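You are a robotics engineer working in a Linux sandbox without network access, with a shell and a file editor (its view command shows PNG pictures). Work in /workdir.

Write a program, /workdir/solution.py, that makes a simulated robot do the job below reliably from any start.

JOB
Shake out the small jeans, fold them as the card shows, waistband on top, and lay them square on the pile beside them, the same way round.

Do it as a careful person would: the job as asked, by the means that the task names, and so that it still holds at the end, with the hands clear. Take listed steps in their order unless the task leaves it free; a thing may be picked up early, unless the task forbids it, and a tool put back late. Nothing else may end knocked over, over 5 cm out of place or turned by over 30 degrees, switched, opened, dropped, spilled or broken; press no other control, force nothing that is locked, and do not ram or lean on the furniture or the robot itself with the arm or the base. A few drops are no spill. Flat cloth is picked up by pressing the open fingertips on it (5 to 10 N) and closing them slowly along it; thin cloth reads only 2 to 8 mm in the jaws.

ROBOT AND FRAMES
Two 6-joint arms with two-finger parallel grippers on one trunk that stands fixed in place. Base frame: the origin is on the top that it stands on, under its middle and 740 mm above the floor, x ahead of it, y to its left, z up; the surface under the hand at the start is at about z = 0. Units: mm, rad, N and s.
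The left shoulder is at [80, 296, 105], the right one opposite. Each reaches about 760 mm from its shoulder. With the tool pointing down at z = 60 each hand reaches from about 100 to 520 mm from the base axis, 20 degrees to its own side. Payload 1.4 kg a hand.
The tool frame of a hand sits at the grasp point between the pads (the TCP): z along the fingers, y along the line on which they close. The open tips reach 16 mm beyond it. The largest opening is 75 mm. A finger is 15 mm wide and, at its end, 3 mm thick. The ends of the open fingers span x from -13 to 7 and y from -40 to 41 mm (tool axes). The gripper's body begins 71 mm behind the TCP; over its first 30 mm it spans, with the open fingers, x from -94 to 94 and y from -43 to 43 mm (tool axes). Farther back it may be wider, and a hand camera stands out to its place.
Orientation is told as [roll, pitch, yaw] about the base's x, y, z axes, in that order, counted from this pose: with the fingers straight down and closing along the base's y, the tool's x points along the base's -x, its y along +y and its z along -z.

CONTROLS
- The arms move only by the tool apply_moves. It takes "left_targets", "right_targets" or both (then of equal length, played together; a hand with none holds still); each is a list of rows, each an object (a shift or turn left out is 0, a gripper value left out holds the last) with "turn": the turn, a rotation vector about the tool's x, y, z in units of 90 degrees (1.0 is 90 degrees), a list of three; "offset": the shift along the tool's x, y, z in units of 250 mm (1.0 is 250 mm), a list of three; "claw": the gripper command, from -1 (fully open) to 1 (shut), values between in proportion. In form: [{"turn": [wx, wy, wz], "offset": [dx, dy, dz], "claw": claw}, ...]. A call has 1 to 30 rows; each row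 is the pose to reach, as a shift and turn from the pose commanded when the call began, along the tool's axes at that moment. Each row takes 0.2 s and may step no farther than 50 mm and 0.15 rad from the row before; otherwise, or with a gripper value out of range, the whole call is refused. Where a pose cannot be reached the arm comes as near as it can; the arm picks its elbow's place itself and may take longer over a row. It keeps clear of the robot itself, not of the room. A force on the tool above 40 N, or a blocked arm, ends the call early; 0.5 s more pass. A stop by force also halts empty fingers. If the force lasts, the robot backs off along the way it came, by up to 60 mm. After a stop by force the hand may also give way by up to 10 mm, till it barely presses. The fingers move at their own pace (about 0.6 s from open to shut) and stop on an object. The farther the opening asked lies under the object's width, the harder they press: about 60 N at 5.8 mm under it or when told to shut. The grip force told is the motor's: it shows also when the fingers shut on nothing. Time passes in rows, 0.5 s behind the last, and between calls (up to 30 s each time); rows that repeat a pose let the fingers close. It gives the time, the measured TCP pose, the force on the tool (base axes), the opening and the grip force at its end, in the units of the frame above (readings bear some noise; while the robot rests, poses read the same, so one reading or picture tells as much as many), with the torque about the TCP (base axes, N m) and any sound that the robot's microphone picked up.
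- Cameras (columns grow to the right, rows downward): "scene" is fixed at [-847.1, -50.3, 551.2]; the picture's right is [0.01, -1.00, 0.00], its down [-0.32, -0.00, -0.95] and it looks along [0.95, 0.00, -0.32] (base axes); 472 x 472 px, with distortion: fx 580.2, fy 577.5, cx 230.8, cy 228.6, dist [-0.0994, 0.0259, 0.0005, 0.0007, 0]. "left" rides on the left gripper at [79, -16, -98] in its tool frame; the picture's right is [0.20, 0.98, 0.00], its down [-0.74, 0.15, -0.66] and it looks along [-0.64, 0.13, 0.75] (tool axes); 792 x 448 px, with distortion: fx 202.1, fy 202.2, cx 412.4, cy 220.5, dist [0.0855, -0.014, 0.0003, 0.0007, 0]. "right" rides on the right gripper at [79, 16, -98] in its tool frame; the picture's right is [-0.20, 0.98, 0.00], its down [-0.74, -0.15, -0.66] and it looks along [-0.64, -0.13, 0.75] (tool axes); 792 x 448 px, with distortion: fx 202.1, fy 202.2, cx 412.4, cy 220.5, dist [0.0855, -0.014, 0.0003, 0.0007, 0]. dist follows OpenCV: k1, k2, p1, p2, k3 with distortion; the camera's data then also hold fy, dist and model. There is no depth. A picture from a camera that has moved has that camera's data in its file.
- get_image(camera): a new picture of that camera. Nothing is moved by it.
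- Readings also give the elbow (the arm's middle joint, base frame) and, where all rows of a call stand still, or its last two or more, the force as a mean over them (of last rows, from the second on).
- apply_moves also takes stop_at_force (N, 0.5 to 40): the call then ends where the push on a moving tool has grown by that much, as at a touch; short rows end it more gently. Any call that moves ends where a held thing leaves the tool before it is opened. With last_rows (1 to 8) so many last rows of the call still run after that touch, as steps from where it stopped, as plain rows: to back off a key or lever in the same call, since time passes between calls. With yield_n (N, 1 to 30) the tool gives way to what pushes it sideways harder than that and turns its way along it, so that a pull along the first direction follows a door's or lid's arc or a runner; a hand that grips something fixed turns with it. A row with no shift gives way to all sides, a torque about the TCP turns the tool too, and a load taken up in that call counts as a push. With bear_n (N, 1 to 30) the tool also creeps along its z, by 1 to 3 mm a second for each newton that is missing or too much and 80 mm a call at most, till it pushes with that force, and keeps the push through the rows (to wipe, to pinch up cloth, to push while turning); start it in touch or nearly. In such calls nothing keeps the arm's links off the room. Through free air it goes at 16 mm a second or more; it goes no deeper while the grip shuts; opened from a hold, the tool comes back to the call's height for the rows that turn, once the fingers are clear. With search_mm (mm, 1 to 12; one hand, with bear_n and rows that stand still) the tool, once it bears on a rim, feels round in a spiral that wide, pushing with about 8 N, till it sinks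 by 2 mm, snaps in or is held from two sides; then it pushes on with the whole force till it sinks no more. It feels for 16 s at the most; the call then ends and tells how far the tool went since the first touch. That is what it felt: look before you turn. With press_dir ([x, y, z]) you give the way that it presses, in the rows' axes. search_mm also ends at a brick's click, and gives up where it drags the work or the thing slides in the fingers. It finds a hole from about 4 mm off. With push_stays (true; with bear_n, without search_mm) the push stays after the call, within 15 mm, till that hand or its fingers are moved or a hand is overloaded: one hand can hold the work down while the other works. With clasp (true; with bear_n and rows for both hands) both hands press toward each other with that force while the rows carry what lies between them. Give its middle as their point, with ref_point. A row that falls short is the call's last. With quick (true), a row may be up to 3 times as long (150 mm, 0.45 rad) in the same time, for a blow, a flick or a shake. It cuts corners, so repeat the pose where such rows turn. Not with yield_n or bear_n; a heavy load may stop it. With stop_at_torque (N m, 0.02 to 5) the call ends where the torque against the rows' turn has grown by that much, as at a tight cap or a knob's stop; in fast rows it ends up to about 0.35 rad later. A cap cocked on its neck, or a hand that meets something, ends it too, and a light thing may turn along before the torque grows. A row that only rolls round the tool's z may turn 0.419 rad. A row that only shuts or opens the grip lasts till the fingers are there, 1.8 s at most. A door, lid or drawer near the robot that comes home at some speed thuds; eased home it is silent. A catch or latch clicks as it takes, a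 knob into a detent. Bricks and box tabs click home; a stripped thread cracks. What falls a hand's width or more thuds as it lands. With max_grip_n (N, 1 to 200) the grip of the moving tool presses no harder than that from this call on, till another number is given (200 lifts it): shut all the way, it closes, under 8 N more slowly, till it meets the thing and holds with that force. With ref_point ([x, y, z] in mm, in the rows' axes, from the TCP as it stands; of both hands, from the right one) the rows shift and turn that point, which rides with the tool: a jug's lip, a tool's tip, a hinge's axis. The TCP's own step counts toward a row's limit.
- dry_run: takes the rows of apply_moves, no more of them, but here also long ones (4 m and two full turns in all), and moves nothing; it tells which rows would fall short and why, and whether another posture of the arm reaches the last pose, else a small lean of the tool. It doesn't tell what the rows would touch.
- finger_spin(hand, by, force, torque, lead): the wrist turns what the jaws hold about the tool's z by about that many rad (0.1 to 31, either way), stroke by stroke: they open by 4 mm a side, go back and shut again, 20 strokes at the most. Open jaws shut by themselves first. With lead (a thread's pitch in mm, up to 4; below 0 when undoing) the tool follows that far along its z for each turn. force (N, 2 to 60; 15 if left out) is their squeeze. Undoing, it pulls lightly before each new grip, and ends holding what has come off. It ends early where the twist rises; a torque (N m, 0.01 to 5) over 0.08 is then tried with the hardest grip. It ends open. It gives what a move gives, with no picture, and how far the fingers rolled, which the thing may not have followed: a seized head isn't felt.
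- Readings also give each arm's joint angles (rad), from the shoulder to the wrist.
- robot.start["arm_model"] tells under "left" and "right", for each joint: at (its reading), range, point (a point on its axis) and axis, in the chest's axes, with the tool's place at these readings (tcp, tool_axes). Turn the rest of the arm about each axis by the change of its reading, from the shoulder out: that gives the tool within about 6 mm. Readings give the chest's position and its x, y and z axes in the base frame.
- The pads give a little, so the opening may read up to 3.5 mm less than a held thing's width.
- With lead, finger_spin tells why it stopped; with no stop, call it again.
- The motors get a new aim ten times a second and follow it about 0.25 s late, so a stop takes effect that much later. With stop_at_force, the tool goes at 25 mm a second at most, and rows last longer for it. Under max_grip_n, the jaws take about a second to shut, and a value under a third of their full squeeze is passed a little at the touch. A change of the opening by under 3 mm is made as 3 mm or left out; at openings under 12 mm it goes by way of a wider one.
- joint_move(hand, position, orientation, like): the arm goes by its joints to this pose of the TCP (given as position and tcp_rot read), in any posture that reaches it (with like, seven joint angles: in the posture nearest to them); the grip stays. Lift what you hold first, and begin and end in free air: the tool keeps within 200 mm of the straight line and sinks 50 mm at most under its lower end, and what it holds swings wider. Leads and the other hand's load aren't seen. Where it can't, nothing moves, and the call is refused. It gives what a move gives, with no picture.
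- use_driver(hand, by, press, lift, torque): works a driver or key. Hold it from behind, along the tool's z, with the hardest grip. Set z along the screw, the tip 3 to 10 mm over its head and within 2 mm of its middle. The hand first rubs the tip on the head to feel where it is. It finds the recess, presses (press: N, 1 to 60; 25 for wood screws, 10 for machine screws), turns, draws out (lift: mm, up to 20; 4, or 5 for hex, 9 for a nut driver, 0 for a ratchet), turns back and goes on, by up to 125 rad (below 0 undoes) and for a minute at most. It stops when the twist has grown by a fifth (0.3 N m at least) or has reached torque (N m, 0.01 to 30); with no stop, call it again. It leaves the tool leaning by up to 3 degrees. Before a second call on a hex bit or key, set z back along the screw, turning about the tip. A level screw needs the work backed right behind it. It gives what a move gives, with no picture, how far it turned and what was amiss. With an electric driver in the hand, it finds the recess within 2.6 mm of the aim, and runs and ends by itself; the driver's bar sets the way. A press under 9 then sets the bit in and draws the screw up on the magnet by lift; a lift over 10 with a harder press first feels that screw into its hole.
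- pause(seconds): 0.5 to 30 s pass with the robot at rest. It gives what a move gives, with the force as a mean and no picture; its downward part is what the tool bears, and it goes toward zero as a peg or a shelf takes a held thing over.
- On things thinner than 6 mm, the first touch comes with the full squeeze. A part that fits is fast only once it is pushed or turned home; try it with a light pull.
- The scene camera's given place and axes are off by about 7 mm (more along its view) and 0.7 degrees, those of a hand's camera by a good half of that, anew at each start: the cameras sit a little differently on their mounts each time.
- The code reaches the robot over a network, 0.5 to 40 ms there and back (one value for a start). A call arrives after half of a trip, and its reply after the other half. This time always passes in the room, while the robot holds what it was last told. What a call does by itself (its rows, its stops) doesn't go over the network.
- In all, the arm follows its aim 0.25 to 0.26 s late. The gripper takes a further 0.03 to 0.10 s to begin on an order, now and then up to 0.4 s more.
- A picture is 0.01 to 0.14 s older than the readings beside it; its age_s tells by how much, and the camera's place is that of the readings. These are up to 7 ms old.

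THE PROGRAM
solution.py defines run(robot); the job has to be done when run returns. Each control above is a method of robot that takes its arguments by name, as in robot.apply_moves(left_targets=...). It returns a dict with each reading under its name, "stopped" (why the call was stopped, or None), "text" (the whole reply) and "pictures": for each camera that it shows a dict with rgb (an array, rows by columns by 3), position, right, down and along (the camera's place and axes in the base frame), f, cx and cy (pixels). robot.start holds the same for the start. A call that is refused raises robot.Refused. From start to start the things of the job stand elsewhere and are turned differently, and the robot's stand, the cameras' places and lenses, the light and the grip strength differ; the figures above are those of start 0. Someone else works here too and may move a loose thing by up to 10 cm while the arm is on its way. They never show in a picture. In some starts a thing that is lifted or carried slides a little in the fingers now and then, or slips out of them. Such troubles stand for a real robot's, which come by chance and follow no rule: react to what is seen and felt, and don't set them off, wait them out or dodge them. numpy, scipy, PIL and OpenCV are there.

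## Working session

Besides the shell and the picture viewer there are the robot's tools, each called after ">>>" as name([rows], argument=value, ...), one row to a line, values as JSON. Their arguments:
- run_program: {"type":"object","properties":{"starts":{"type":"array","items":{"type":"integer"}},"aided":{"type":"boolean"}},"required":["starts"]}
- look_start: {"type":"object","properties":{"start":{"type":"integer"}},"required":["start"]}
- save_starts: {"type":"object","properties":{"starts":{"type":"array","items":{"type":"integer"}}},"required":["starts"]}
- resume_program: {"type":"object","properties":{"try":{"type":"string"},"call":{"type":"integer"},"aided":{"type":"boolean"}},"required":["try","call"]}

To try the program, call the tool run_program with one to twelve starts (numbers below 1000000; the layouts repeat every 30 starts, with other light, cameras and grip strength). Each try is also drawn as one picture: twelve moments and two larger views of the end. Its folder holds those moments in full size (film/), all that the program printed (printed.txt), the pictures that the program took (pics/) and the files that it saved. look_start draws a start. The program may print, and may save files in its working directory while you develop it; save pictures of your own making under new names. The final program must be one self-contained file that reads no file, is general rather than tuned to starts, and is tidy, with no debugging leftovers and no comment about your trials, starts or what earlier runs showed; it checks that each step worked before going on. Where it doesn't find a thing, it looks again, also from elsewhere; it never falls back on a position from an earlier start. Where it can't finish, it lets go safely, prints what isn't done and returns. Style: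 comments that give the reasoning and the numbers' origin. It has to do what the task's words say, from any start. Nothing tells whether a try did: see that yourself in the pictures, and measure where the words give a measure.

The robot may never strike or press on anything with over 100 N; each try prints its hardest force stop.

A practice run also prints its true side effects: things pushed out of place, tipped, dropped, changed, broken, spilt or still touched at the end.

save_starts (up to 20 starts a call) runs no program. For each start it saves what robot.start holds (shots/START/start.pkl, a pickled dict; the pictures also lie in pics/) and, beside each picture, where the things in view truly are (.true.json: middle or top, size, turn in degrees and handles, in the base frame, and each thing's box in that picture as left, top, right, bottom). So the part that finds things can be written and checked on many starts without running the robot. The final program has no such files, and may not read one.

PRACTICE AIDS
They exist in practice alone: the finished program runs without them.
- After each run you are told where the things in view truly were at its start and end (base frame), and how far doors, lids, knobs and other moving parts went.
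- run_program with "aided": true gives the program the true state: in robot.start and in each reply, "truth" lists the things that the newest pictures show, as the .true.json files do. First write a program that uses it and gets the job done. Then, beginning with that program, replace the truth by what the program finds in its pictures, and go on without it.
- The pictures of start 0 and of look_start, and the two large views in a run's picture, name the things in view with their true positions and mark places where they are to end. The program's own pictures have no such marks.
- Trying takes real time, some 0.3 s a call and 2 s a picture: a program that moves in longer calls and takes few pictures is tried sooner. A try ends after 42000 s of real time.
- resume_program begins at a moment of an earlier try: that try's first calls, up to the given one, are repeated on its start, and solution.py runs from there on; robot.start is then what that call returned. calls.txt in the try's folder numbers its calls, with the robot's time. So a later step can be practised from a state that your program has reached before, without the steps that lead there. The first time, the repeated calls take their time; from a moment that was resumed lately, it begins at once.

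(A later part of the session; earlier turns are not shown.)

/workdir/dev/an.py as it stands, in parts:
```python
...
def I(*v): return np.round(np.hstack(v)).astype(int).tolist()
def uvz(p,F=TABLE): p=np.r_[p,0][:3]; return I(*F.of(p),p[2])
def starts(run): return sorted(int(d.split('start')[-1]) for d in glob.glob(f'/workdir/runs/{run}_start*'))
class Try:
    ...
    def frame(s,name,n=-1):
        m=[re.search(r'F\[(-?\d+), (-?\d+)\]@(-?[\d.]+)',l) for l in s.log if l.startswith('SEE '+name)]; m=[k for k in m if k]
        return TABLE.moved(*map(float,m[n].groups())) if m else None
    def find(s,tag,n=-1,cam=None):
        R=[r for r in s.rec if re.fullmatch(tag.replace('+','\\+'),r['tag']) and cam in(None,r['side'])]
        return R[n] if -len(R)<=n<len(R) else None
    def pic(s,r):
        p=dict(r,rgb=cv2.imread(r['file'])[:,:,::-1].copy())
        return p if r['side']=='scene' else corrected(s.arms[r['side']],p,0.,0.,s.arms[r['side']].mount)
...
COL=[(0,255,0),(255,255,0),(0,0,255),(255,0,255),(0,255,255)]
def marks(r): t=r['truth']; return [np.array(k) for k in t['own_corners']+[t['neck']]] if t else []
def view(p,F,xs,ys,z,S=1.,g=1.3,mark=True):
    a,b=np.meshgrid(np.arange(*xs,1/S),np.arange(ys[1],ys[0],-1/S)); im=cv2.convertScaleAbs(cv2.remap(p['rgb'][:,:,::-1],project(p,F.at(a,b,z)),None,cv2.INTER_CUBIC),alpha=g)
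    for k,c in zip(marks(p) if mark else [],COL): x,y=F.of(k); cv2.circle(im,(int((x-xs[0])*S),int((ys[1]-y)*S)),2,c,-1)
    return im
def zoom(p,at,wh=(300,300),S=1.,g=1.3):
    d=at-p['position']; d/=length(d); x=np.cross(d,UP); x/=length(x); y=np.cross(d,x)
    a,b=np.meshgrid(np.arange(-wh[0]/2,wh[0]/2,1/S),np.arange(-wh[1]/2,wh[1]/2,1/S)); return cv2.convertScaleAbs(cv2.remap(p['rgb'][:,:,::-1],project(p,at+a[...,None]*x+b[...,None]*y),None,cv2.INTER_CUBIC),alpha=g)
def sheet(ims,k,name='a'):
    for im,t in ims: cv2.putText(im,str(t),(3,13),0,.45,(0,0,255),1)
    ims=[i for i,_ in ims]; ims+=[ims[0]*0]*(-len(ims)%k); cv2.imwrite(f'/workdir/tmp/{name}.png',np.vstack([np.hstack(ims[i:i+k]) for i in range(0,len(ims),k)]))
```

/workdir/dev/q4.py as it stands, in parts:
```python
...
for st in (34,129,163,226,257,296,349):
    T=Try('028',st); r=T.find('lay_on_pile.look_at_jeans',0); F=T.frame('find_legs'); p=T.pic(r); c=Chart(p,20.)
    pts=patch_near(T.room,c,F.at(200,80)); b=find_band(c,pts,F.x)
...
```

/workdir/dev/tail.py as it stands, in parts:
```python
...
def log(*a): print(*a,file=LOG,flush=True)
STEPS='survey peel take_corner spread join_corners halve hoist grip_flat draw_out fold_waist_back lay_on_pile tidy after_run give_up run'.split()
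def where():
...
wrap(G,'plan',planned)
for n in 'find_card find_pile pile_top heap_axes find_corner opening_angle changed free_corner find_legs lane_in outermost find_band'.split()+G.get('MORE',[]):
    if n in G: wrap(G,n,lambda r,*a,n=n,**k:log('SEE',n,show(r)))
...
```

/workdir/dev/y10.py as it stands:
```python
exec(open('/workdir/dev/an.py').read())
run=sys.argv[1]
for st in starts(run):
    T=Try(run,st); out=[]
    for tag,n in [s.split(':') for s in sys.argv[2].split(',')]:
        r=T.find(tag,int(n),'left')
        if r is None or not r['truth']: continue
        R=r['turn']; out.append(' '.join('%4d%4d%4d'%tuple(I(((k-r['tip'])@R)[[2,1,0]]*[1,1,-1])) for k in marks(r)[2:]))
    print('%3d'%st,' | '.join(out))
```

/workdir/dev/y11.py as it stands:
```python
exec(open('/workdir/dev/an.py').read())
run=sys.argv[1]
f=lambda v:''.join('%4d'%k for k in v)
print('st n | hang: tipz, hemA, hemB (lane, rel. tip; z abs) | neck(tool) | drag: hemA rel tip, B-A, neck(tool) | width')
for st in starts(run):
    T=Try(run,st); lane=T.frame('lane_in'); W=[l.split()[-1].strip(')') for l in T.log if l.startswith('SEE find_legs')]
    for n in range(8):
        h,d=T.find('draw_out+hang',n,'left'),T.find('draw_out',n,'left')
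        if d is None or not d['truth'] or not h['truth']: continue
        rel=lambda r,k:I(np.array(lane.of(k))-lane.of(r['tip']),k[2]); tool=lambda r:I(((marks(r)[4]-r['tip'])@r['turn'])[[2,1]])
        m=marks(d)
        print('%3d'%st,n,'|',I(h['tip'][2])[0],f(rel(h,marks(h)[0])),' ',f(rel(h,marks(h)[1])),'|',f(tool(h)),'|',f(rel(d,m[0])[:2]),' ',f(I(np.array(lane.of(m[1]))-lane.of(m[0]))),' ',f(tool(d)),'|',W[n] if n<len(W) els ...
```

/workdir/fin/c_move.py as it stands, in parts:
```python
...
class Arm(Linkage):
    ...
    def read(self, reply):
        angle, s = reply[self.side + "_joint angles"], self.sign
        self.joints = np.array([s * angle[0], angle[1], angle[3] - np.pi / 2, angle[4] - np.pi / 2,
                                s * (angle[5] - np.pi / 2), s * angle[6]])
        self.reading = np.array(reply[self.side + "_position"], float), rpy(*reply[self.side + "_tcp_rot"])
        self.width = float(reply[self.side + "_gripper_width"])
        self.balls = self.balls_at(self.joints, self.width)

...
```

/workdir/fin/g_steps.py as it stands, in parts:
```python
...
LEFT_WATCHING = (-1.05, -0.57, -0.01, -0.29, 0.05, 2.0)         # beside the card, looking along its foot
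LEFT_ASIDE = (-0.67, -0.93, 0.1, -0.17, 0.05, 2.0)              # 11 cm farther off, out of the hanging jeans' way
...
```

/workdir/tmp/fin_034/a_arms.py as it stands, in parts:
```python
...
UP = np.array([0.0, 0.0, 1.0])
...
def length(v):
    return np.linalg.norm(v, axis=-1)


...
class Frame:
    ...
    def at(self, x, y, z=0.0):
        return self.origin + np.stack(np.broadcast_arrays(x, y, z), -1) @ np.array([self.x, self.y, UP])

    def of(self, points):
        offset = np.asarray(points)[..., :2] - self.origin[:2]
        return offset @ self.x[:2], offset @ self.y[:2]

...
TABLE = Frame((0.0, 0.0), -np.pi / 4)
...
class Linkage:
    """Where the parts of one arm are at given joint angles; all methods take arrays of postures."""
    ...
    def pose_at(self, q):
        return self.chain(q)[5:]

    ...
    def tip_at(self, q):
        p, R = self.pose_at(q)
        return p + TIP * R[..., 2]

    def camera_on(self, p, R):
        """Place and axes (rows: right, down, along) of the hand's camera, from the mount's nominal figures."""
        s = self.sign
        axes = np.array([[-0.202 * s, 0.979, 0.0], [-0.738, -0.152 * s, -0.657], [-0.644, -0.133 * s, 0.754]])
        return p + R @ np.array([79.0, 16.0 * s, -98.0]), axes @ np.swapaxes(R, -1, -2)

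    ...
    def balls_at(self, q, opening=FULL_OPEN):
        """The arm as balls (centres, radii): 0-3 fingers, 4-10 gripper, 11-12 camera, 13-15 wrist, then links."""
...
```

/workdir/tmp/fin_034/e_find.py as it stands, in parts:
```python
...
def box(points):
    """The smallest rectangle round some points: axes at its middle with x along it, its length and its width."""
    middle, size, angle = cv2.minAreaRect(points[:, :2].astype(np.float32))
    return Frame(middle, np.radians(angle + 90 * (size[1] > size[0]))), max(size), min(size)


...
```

```bash
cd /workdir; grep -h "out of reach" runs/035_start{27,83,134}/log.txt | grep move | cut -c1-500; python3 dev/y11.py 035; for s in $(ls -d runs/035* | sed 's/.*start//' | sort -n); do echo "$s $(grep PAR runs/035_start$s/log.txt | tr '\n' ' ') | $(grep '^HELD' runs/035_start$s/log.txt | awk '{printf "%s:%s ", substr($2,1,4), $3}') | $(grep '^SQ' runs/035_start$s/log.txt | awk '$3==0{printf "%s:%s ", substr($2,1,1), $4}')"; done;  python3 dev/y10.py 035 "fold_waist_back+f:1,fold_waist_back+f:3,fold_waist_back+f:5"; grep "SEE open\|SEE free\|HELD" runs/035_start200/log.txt
```

```text
  move hoist l 4 t 99.0 cpu 0.0 wall 934 tip [-4, 316, 345] err [11, -4, 2] F [0, 0, 2] w 13.7  left hand out of reach, approached as far as the arm can: row 4 (row 4: joint 4 at its end (1 is at the shoulder); short by 9.0 mm and 0.035 rad)
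  move grip_flat l 13 t 116.2 cpu 0.4 wall 1105 tip [-17, 299, 349] err [-93, 125, -1] F [0, 0, 1] w 74.8  left hand out of reach, approached as far as the arm can: row 1 (row 1: the arm can't take that pose from this posture; short by 7.0 mm and 0.052 rad)
  move draw_out l 4 t 204.4 cpu 0.0 wall 2094 tip [-14, 302, 363] err [10, -3, 0] F [-1, 0, 1] w 14.2  left hand out of reach, approached as far as the arm can: row 4 (row 4: joint 4 at its end (1 is at the shoulder); short by 9.0 mm and 0.035 rad)
st n | hang: tipz, hemA, hemB (lane, rel. tip; z abs) | neck(tool) | drag: hemA rel tip, B-A, neck(tool) | width
134 0 | 642   50   5  55     64  15  88 |   39  84 | -393  16     28 -42     58  56 | 150
153 0 | 632   19 -21  50     38  10  84 |   73   4 | -425 -52    111  59     67 -30 | 122
153 1 | 643   13 -33  63     54  -2 105 |   -1  98 | -429 -49    104  62     22  82 | 126
153 2 | 642   -8 -26  62     25  12 100 |   -1  97 | -423 -51    104  64     11  79 | 125
210 0 | 640   40  -6  59     60   9  87 |   21  83 | -426 -47    117  47     51  62 | 130
210 1 | 638   23 -36  57     22   7  84 |   24  86 | -426 -62     98  85     28  76 | 147
210 2 | 647    8 -33  67     30   3  99 |    6  92 | -433 -45    103  69     22  78 | 138
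261 0 | 638   27 -67  52     51  -8  53 |   30  84 | -436-108     76 102     66  40 | 134
261 1 | 648  -12 -81  64     38 -26  66 |   26  80 | -423 -96     72 106     64  40 | 138
261 2 | 644    2 -83  60     32 -21  60 |   27  82 | -423 -95     69 108     64  42 | 137
282 0 | 646  -30 -44  61     28 -38  63 |   63  23 | -440 -57     23   8     71 -17 | 117
282 1 | 639  -17 -54  54     14 -30  52 |   64  39 | -446 -55     23  18     73   3 | 127
282 2 | 634  -30 -58  50     -7 -28  47 |   60  52 | -443 -56     23  23     72  11 | 126
305 0 | 641   19 -46  57     49 -32  59 |   57  38 | -420-103     78  18     72   1 | 124
27  | peel:7.0 take:2.7 join:48.4 join:8.2  | 
32  | peel:5.1 take:4.2 join:47.7 join:8.6  | 
83  | peel:5.9 take:4.6 join:48.2 join:6.2  | 
105  | peel:5.1 take:3.2 join:48.3 join:7.0  | 
134 PAR az 90 land 1  | peel:5.3 take:3.6 join:47.9 join:6.6  | l:6.3 r:6.3 
153 PAR az 105 land 1 PAR az 75 land 2 PAR az 90 land 0  | peel:6.0 take:4.0 join:48.2 join:6.8 lay_:11.0  | l:6.8 r:6.0 
200  | peel:7.4 take:4.0 join:48.4 join:8.4  | 
210 PAR az 90 land 2 PAR az 105 land 0 PAR az 75 land 1  | peel:4.9 take:2.8 join:48.6 join:6.0 lay_:11.1  | l:6.2 r:5.7 
261 PAR az 105 land 2 PAR az 75 land 0 PAR az 90 land 1  | peel:5.2 take:3.0 join:47.2 join:7.5 lay_:10.0  | l:6.2 r:8.0 
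282 PAR az 75 land 0 PAR az 90 land 1 PAR az 105 land 2  | peel:5.0 take:2.9 join:48.4 join:5.5 lay_:11.5  | l:6.6 r:6.8 
305 PAR az 90 land 0  | peel:5.0 take:3.1 join:47.4 join:8.1  | l:6.8 r:5.3 
352 PAR az 105 land 0  | peel:4.8 take:3.2 join:47.6 join:5.2  | l:6.4 r:5.6 
 27 
 32 
 83 
105 
134  -28  -7  53  -37   3  64   72 -26  42
153  -25   3  65   -9  18  57   68 -42  31 |  -19  10  66  -22  31  36   55   6   8 |  -13  23  61  -22  32  33   60   2 -10
200 
210  -22  -5  59  -23   7  64   77 -28  32 |  -20  -4  60  -22   8  64   81 -21  29 |  -19  -2  60  -21  10  64   75 -34  31
261  -34  -5  62  -14  15  54   74 -28  24 |  -35  -5  64  -14  16  55   75 -29  29 |  -34  -5  63  -13  16  54   69 -37  33
282  -30   0  60  -22   7  48   68 -31  23 |  -30   1  61  -22   7  49   62 -36  28 |  -30   0  61  -21   8  50   69 -25  27
305  -39  -4  63  -28   8  54   63 -30  31
352 
HELD peel.pinch 7.4
HELD take_corner.pinch 4.0
SEE opening_angle 92
SEE free_corner [525, 45, 0]
HELD join_corners 48.4
HELD join_corners 8.4
SEE opening_angle 177
SEE free_corner None
SEE opening_angle 181
SEE free_corner None
SEE opening_angle 183
SEE free_corner None
SEE opening_angle 184
SEE free_corner None
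SEE opening_angle 166
SEE free_corner None
```

```bash
cd /workdir; cat > tmp/t.py <<'E'
exec(open('/workdir/dev/an.py').read())
ims=[]
for st in (153,210,261,282,134,305):
    T=Try('035',st)
    r=T.find('draw_out+hang',0,'left'); ims.append((zoom(T.pic(r),r['tip']*[1,1,0]+150*UP,(260,330),.75),f'{st} hang'))
    r=T.find('draw_out+hang',0,'scene'); ims.append((zoom(T.pic(r),r['tip']*[1,1,0]+330*UP,(260*2.1,330*2.1),.75/2.1),'scene'))
    ims[-2:]=[(np.hstack([cv2.resize(i,(195,248)) for i,_ in ims[-2:]]),st)]
    r=T.find('draw_out',0,'left'); ims.append((cv2.resize(view(T.pic(r),TABLE,(20,490),(0,300),6,.83),(390,248)),'drag'))
    r=T.find('lay_on_pile.look_at_jeans',0); ims.append((cv2.resize(view(T.pic(r),T.frame('find_legs'),(-30,440),(-60,240),20,.83),(390,248)) if r else ims[-1][0]*0,'fold'))
    r=T.find('after_run',-1); ims.append((cv2.resize(view(T.pic(r),T.pile,(-235,235),(-150,150),95,.83),(390,248)) if r else ims[-1][0]*0,'end'))
sheet(ims,4)
L=Linkage('left')
for q in [LEFT_WATCHING,LEFT_ASIDE,(-0.55,-0.7,0.15,-0.32,-0.1,2.0),(-0.5,-0.65,0.1,-0.32,-0.2,2.0),(-0.6,-0.7,0.15,-0.32,-0.4,2.0),(-0.6,-0.75,0.3,-0.45,-0.3,2.0),(-0.6,-0.65,0.3,-0.6,-0.3,2.0)]:
    q=np.array(q); b,r=L.balls_at(q,14.); p,ax=L.camera_on(*L.pose_at(q))
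    d=[(length((b-TABLE.at(*c))[:,:2])-r).min() for c in((50,190),(16,150),(140,150))]
    print(q.round(2).tolist(),uvz(L.tip_at(q)),'cam',uvz(p),'along',I(100*np.array([*TABLE.of(ax[2]),ax[2][2]])),I(d),I((TABLE.of(b)[1]+r).max()),'wrist r',I(length((b[13]-L.base)[:2])))
E
python3 tmp/t.py; grep "^PIC" runs/035_start200/log.txt | grep "join\|hoist\|spread " | cut -c1-200
```

```text
[-1.05, -0.57, -0.01, -0.29, 0.05, 2.0] [88, 217, 359] cam [40, 317, 444] along [26, -77, -58] [8, 9, 75] [347] wrist r [106]
[-0.67, -0.93, 0.1, -0.17, 0.05, 2.0] [-18, 303, 360] cam [-110, 377, 435] along [60, -61, -51] [121, 114, 210] [407] wrist r [8]
[-0.55, -0.7, 0.15, -0.32, -0.1, 2.0] [42, 365, 338] cam [-52, 411, 430] along [64, -42, -64] [81, 107, 170] [440] wrist r [84]
[-0.5, -0.65, 0.1, -0.32, -0.2, 2.0] [36, 394, 351] cam [-61, 422, 447] along [68, -30, -67] [95, 114, 179] [449] wrist r [94]
[-0.6, -0.7, 0.15, -0.32, -0.4, 2.0] [19, 400, 354] cam [-76, 410, 456] along [67, -18, -72] [95, 104, 184] [437] wrist r [84]
[-0.6, -0.75, 0.3, -0.45, -0.3, 2.0] [40, 388, 326] cam [-58, 411, 423] along [68, -27, -68] [86, 102, 172] [438] wrist r [93]
[-0.6, -0.65, 0.3, -0.6, -0.3, 2.0] [81, 395, 333] cam [-21, 418, 425] along [72, -26, -65] [73, 97, 153] [445] wrist r [130]
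PIC 21 spread left tip [470, -170, 38] w 3.4 [[197, -13, 8], [42, 144, 2], [480, -166, 37], [509, 49, 10], [491, -69, 6]] top 49.0
PIC 22 join_corners+f left tip [483, -47, 102] w 3.4 [[197, -13, 8], [42, 144, 2], [491, -47, 101], [514, 62, 7], [494, -56, 8]] top 107.0
PIC 23 join_corners right tip [483, -47, 102] w 3.4 [[197, -13, 8], [42, 144, 2], [491, -47, 101], [514, 62, 7], [494, -56, 8]] top 107.0
PIC 24 join_corners+f left tip [493, 51, 56] w 3.4 [[197, -13, 8], [42, 144, 2], [502, 49, 55], [519, 75, 2], [501, -35, 13]] top 64.0
PIC 25 join_corners right tip [493, 51, 56] w 3.4 [[197, -13, 8], [42, 144, 2], [502, 49, 55], [519, 75, 2], [501, -35, 13]] top 64.0
PIC 26 join_corners+f left tip [503, 71, 53] w 3.4 [[197, -13, 8], [42, 144, 2], [512, 69, 52], [522, 86, 2], [509, -20, 15]] top 70.0
PIC 27 join_corners right tip [503, 71, 53] w 3.4 [[197, -13, 8], [42, 144, 2], [512, 69, 52], [522, 86, 2], [509, -20, 15]] top 70.0
PIC 28 join_corners+shut right tip [507, 103, 2] w 48.4 [[197, -13, 8], [42, 144, 2], [511, 79, 5], [518, 80, 1], [507, -18, 20]] top 78.0
PIC 29 join_corners+shut right tip [507, 96, 3] w 8.4 [[197, -13, 8], [42, 144, 2], [515, 92, 5], [521, 88, 1], [512, -7, 20]] top 80.0
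PIC 30 join_corners+f left tip [504, 94, 48] w 4.3 [[197, -13, 8], [42, 144, 2], [514, 91, 47], [522, 91, 40], [520, 1, 21]] top 73.0
PIC 36 spread left tip [464, -167, 37] w 4.0 [[59, 89, 2], [61, 17, 2], [472, -165, 33], [482, -158, 33], [494, -81, 3]] top 53.0
PIC 42 spread left tip [468, -168, 38] w 4.0 [[57, 129, 11], [37, 59, 4], [477, -164, 34], [489, -158, 34], [510, -88, 3]] top 50.0
PIC 48 spread left tip [465, -167, 37] w 4.0 [[42, 112, 14], [61, 24, 2], [472, -164, 33], [485, -157, 33], [494, -80, 2]] top 55.0
PIC 54 spread left tip [470, -170, 38] w 4.3 [[53, 114, 8], [72, 25, 2], [478, -167, 34], [490, -159, 36], [513, -91, 3]] top 48.0
PIC 60 spread left tip [465, -167, 37] w 4.3 [[47, 108, 14], [74, 18, 2], [472, -164, 33], [486, -156, 34], [495, -79, 3]] top 56.0
```

View /workdir/tmp/a.png

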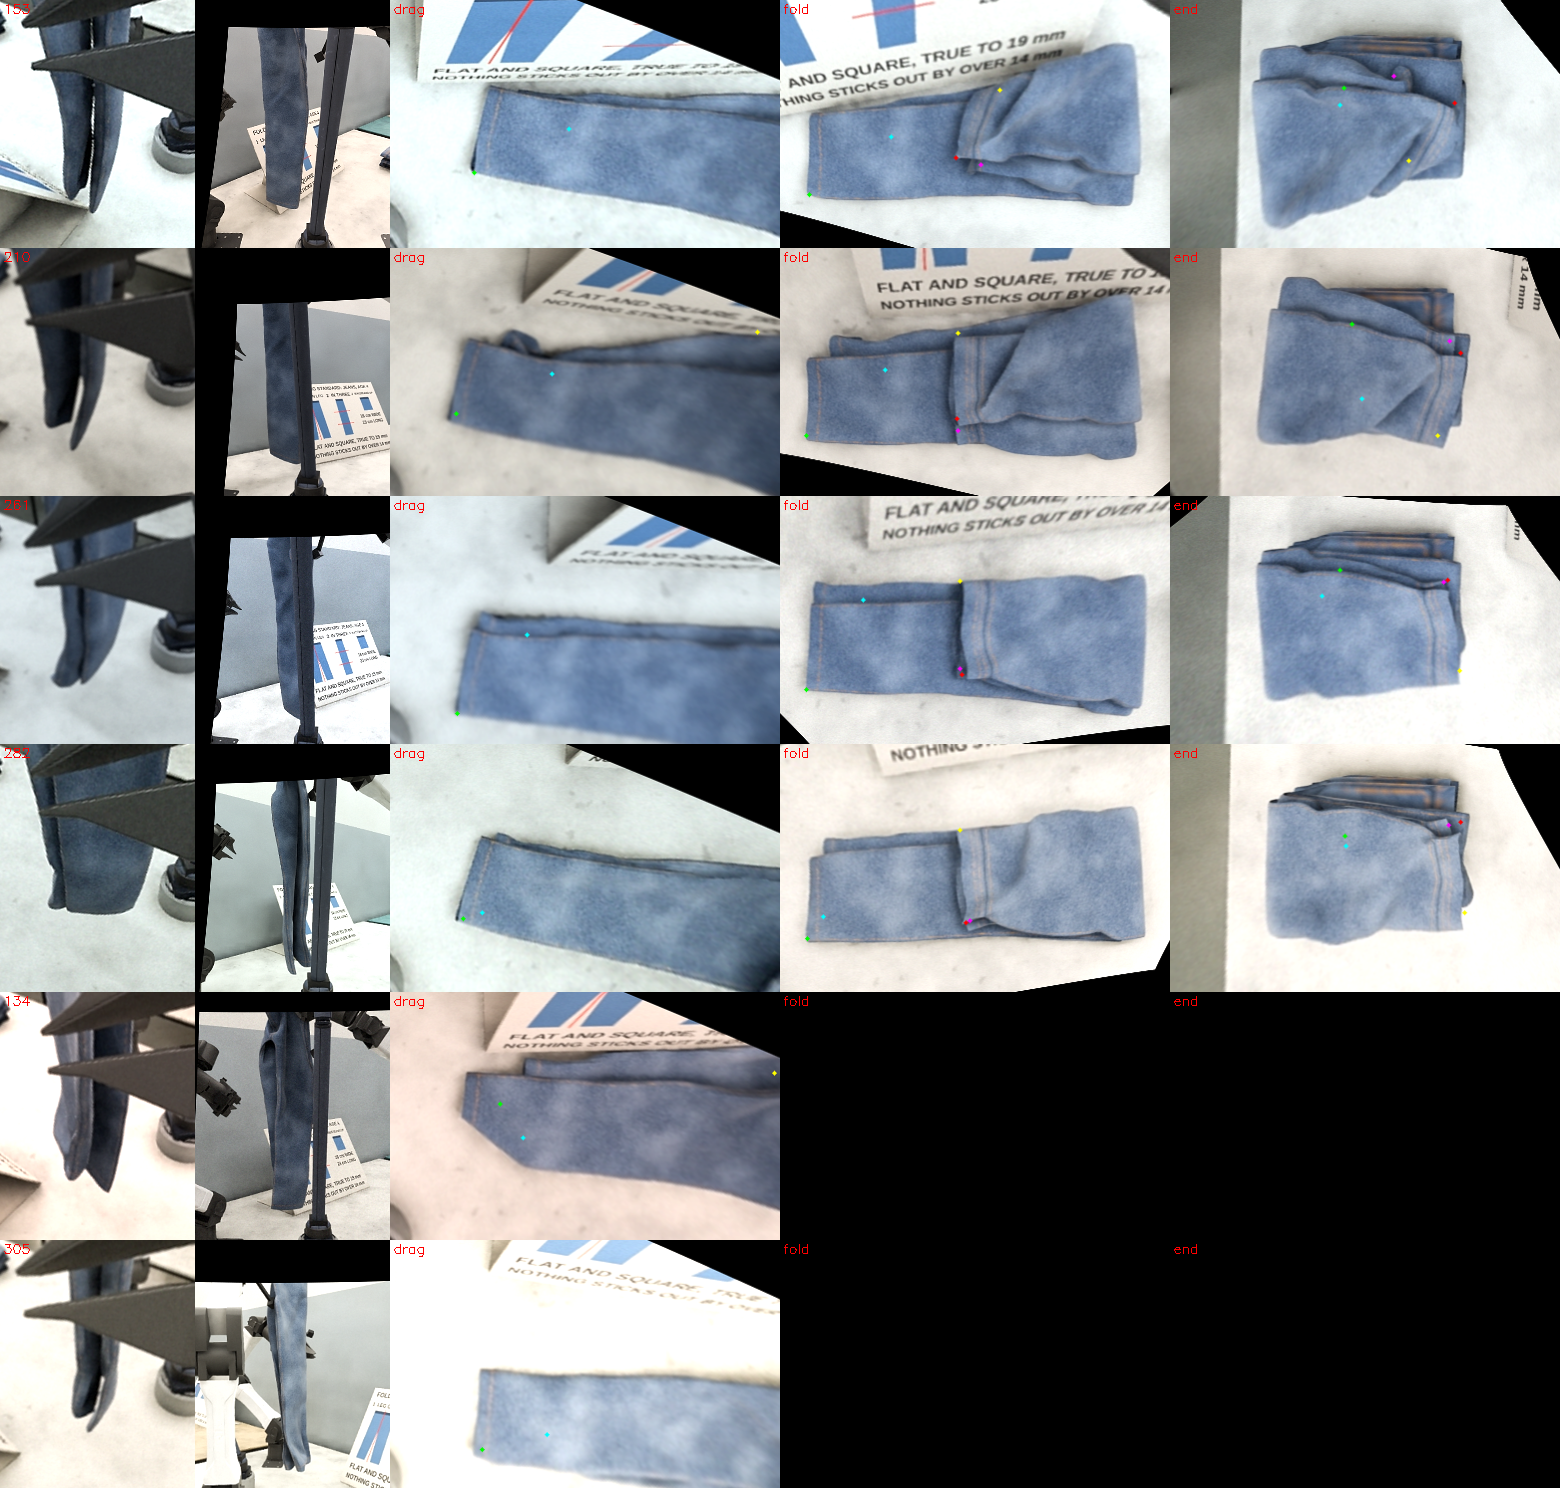

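```bash
cd /workdir
cat > dev/z1.py <<'E'
# z1.py RUN : widths and end state
exec(open('/workdir/dev/an.py').read())
for run in sys.argv[1:]:
  for st in starts(run):
    T=Try(run,st); w=lambda tag,n:(T.find(tag,n) or {}).get('width'); h=T.find('hoist+f',0)
    o='%s %4d w %s %s %s'%(run,st,w('join_corners',0),w('join_corners+f',3),w('hoist+f',0))+(' AB %d'%length(marks(h)[2]-marks(h)[3]) if h and h['truth'] else '')
    e=[l for l in T.log if l.startswith('END')]
    if e and e[0][4:]!='None':
        t=eval(e[0][4:]); c=np.array(t['corners']); m,a,b=box(c); o+=' | size %d x %d at %s turn %.0f top %d'%(a,b,I(*T.pile.of(m.origin)),(np.degrees(m.angle-T.pile.angle)+90)%180-90,t['top_z'])+' neck %s B %s'%(I(*T.pile.of(t['neck'])),I(*T.pile.of(t['own_corners'][2])))
    print(o)
E
python3 dev/z1.py 034 035; grep END runs/035_start282/log.txt
```

```text
034   27 w 2.3 5.1 4.7 AB 10 | size 235 x 155 at [2, -2] turn -2 top 130 neck [61, -4] B [125, 12]
034   32 w 2.9 6.4 5.8 AB 4 | size 224 x 166 at [2, 3] turn -6 top 133 neck [86, -28] B [117, 27]
034   83 w 4.0 8.1 8.1 AB 27 | size 236 x 151 at [-13, -11] turn -8 top 130 neck [86, -78] B [105, 31]
034  105 w 2.9 5.1 5.1 AB 10 | size 228 x 149 at [-2, -1] turn 15 top 139 neck [81, -33] B [130, -7]
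034  134 w 4.0 6.3 6.3 AB 27 | size 238 x 146 at [-3, 23] turn 7 top 133 neck [86, -26] B [132, 32]
034  153 w 3.2 6.8 6.8 AB 21
034  200 w 3.4 6.8 6.8 AB 11 | size 214 x 181 at [-4, -3] turn -7 top 135 neck [86, -62] B [96, 28]
034  210 w 2.9 6.3 6.3 AB 25
034  261 w 2.8 4.5 4.8 AB 20 | size 249 x 150 at [-21, 15] turn 3 top 131 neck [71, -67] B [90, 28]
034  282 w 3.1 7.0 5.2 AB 15 | size 224 x 151 at [7, -13] turn 5 top 132 neck [114, -43] B [109, 49]
034  305 w 4.3 8.1 5.6 AB 21 | size 238 x 151 at [-6, -2] turn 5 top 137 neck [64, -38] B [110, 28]
034  352 w 3.2 6.8 6.4 AB 24 | size 227 x 167 at [8, -6] turn 1 top 134 neck [81, -29] B [126, 17]
035   27 w 2.3 5.1 None
035   32 w 2.9 8.3 None
035   83 w 2.9 5.9 5.3 AB 11
035  105 w 2.9 4.2 None
035  134 w 3.6 6.3 6.3 AB 10
035  153 w 3.6 6.8 6.8 AB 19 | size 238 x 184 at [2, 8] turn 8 top 148 neck [53, -45] B [109, 25]
035  200 w 3.4 4.3 None
035  210 w 2.8 6.0 6.2 AB 3 | size 238 x 184 at [-16, -12] turn -16 top 136 neck [88, -77] B [116, 23]
035  261 w 2.8 7.0 7.0 AB 17 | size 234 x 167 at [2, 3] turn 3 top 127 neck [115, -62] B [101, 49]
035  282 w 2.8 5.5 5.4 AB 11 | size 237 x 154 at [8, 1] turn 0 top 131 neck [121, -54] B [117, 56]
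035  305 w 3.1 7.8 5.6 AB 9
035  352 w 2.8 5.2 5.2 AB 16
END {'name': 'small jeans', 'centre': [538.0, -505.0, 95.0], 'corners': [[574.0, -382.0, 89.0], [395.0, -539.0, 100.0], [504.0, -648.0, 95.0], [653.0, -469.0, 117.0]], 'top_z': 131.0, 'own_corners': [[485.0, -505.0, 78.0], [494.0, -513.0, 81.0], [572.0, -394.0, 125.0], [564.0, -407.0, 106.0]], 'lies_open': 0.2, 'neck': [653.0, -469.0, 117.0]}
```

```bash
cd /workdir; cat dev/x3.py; sed -n 1,57p fin/d_cam.py; grep -A40 "SEE find_band" runs/035_start282/log.txt | cut -c1-220 | head -32
```

```text
LEAN=(42,30)[N%2]; BITE=(30,36)[N//2%2]; log('PAR lean',LEAN,'bite',BITE)
_H,_D=HOIST,DRAG; STATE['drags']=0
def set_az():
    az=(0,15)[(N//4+STATE['drags'])%2]; STATE['az']=az
    HOIST[:]=HOIST[:2]+[(-510,0,665,180+az,28)]; DRAG[:3]=[(-410,0,615,170+az,20),(-310,0,578,160+az,15),(-200,0,500,130+az/2,10)]
def draw_out(arm, lane):
    away = [Knot(arm.here.tip + TABLE.at(-30, -8, 100), TABLE.closing(95, -15) @ turn_about(1, np.radians(-27)), 0.5, 8)]
    for widest in (0, 150, 155, 170):
        set_az(); STATE['drags']+=1
        arm.follow(arm.plan(away + [holding(lane, *k) for k in HOIST]))
        shake(arm)
        way, away = arm.plan([holding(lane, *k) for k in DRAG]), []
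        trim = arm.settle(1)
        arm.follow(way, 36, (trim, 0.5 * trim))
        check_hold(arm)
        legs, width = find_legs(arm.room, arm.other.picture(), lane); log('DRAG',STATE['az'],show(legs),width)
        if width < widest:
            return legs, 0.5 * trim
    raise Trouble("the legs would not lie on each other")
def after_run():
    a=ARMS['right']; p=a.room.pile; v=viewpoint(a,p.middle.area((-150,150),(-125,125),100)); a.play(a.way_to(v,PEEK,150.)); a.picture(); snap('side'); log('END',REC[-1]['truth'])
    turn=p.middle.closing(0)@turn_about(1,np.radians(-35)); first=True
    for x,y in ((-50,-62),(100,-45),(95,45)):
        ks=[Knot(p.middle.at(x,y,p.top+z),turn,0.5,1) for z in (85,36)]
        way=plan(a,ks) if first else a.plan(ks)
        a.play((a.way_to(way[0][-1],25,140.) if first else [(q,25) for q in a.paced(way[:1])])+a.paced(way[1:],20)+[a.pressing(way[1][-1],5)]*3); first=False; snap('pat')
        a.play(a.paced([way[0][-1]],25)); snap('up')
    a.play(a.way_to(v,PEEK,150.)); a.picture(); snap('side'); log('END',REC[-1]['truth'])
# ------------------------------------------------------------------ seeing
# What the hand hides of the right camera's picture with the jaws at PEEK (pixels); the left one is its mirror image.
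HAND_OUTLINE = np.array([(390, 196), (430, 180), (508, 280), (526, 330), (562, 328), (562, 448), (284, 448),
                         (284, 360), (330, 328), (334, 293)])


def axes_of(pic):
    return np.array([pic["right"], pic["down"], pic["along"]], float)


def pixels(pic, sights):
    """Where directions in the camera's axes fall in its picture; those behind or far beside it fall outside."""
    depth = sights[..., 2]
    x, y = sights[..., 0] / np.maximum(depth, 1e-6), sights[..., 1] / np.maximum(depth, 1e-6)
    k1, k2, p1, p2, k3 = pic["dist"]
    r2 = x * x + y * y
    g = 1 + r2 * (k1 + r2 * (k2 + r2 * k3))
    u = pic["f"] * (x * g + 2 * p1 * x * y + p2 * (r2 + 2 * x * x)) + pic["cx"]
    v = pic["fy"] * (y * g + p1 * (r2 + 2 * y * y) + 2 * p2 * x * y) + pic["cy"]
    return np.where(((depth < 1) | (r2 > 4.4))[..., None], -1e4, np.stack([u, v], -1))      # the lens model ends at 4.4


def unhidden(side, shape):
    """Where a hand's picture shows the room."""
    free = np.zeros(shape[:2], np.uint8)
    free[2:-2, 2:-2] = 1
    return cv2.fillPoly(free, [HAND_OUTLINE * [-1, 1] + [825, 0] if side == "left" else HAND_OUTLINE], 0)


def sampled(pic, points):
    """The colours that a picture shows at a grid of places, and which of them it sees."""
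    rgb = cv2.GaussianBlur(pic["rgb"].astype(np.float32), (0, 0), 0.6)
    uv = pixels(pic, (points - pic["position"]) @ axes_of(pic).T).astype(np.float32)
    seen = cv2.remap(unhidden(pic["side"], rgb.shape), uv, None, cv2.INTER_NEAREST) > 0
    return cv2.remap(rgb, uv, None, cv2.INTER_LINEAR), seen


class Chart:
    """A picture redrawn as seen from straight above; what lies at the given height comes out true to place."""
    CELL = 2.0
    POINTS = TABLE.at(*np.meshgrid(np.arange(-200, 1000, CELL), np.arange(-280, 500, CELL), indexing="ij"))

    def __init__(self, pic, height):
        self.height = height
        self.rgb, self.seen = sampled(pic, self.POINTS + height * UP)
        self.seen &= length((self.POINTS - pic["position"])[..., :2]) < 2.0 * pic["position"][2]    # not too slanting
        # Blue against red, counted from the light table's, doesn't change with shade or colour cast.
        blue, light = np.log((self.rgb[..., 2] + 8) / (self.rgb[..., 0] + 8)), self.rgb.sum(-1)
        if not self.seen.any():
            raise Trouble("the camera doesn't show the table")
        self.cast = pic.get("cast") or np.median(blue[self.seen & (light >= np.percentile(light[self.seen], 70))])
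        self.blue = blue - self.cast
        self.light = light / (np.percentile(light[self.seen], 80) + 1)
        # Denim has 0.3 to 0.6; closing bridges its yellow stitches.
        self.denim = ndimage.binary_closing(self.seen & (ndimage.gaussian_filter(self.blue, 0.7) > 0.14), iterations=2)


SEE find_band F[300, 133]@352
  plan lay_on_pile.pinch gap [24] tip [0, 0, 0, 0, 0, 0, 0, 0, 0, 0, 0, 0, 0, 0, 0, 0, 0] turn ['4/0/4', '0/0/0', '0/0/0', '1/0/1', '1/1/1', '3/3/3', '2/5/5', '12/3/12', '13/4/13', '4/1/4', '2/1/2', '8/1/8', '12/4/13', '
  move lay_on_pile.pinch r 12 t 223.0 cpu 1.9 wall 2199 tip [297, 133, 100] err [1, -1, 1] F [0, 1, 0] w 14.2 
PIC 63 lay_on_pile.pinch right tip [297, 133, 100] w 14.2 [[105, 95, 8], [128, 118, 5], [296, 81, 30], [303, 83, 18], [309, 193, 26]] top 54.0
SEE changed 0.0113
  move lay_on_pile.pinch r 3 t 224.7 cpu 0.0 wall 2201 tip [296, 134, 39] err [0, 0, 3] F [0, 1, 0] w 74.6 
  move lay_on_pile.touch_down r 2 t 225.6 cpu 0.0 wall 2202 tip [297, 133, 35] err [0, 0, 2] F [0, -1, 1] w 74.6 
  move lay_on_pile.touch_down r 4 t 226.9 cpu 0.0 wall 2212 tip [295, 131, 13] err [4, 36, 32] F [-1, -2, 9] w 74.5 
  move lay_on_pile.stroke r 11 t 230.1 cpu 0.0 wall 2251 tip [313, 133, 15] err [0, 46, 35] F [-2, 2, 9] w 11.5 
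HELD lay_on_pile.pinch 11.5
PIC 64 lay_on_pile.pinch+shut right tip [313, 133, 15] w 11.5 [[155, 76, 8], [170, 100, 5], [307, 89, 48], [309, 88, 26], [308, 192, 28]] top 48.0
  move lay_on_pile r 23 t 235.3 cpu 0.0 wall 2311 tip [721, -93, 304] err [-9, 5, -18] F [-2, 1, -4] w 10.6 
PIC 65 lay_on_pile+f left tip [721, -93, 304] w 10.6 [[696, -54, 143], [709, -68, 155], [675, -105, 324], [677, -100, 301], [783, -96, 323]] top 328.0
  move lay_on_pile r 2 t 236.2 cpu 0.0 wall 2321 tip [730, -96, 320] err [-6, 6, -18] F [2, -2, -1] w 10.6 
  move lay_on_pile r 15 t 239.8 cpu 0.0 wall 2363 tip [733, 114, 107] err [1, -4, 5] F [-4, -1, -1] w 10.3 
PIC 66 lay_on_pile+f left tip [733, 114, 107] w 10.3 [[700, -14, 79], [713, -13, 81], [684, 122, 126], [687, 109, 108], [793, 132, 118]] top 132.0
  move lay_on_pile.let_go r 8 t 241.9 cpu 0.0 wall 2375 tip [682, 167, 197] err [0, 0, -6] F [-3, -1, -2] w 42.2 
PIC 67 lay_on_pile+free left tip [682, 167, 197] w 42.2 [[700, -14, 78], [712, -13, 81], [683, 126, 125], [687, 111, 106], [793, 130, 117]] top 131.0
  move after_run r 16 t 246.0 cpu 0.2 wall 2378 tip [662, 107, 410] err [0, 2, -1] F [-1, 0, -2] w 14.3 
PIC 68 after_run right tip [662, 107, 410] w 14.3 [[700, -14, 78], [712, -13, 81], [683, 126, 125], [687, 111, 106], [793, 130, 117]] top 131.0
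PIC 69 after_run+side left tip [662, 107, 410] w 14.3 [[700, -14, 78], [712, -13, 81], [683, 126, 125], [687, 111, 106], [793, 130, 117]] top 131.0
END {'name': 'small jeans', 'centre': [538.0, -505.0, 95.0], 'corners': [[574.0, -382.0, 89.0], [395.0, -539.0, 100.0], [504.0, -648.0, 95.0], [653.0, -469.0, 117.0]], 'top_z': 131.0, 'own_corners': [[485.0, -505.0, 78.0
```

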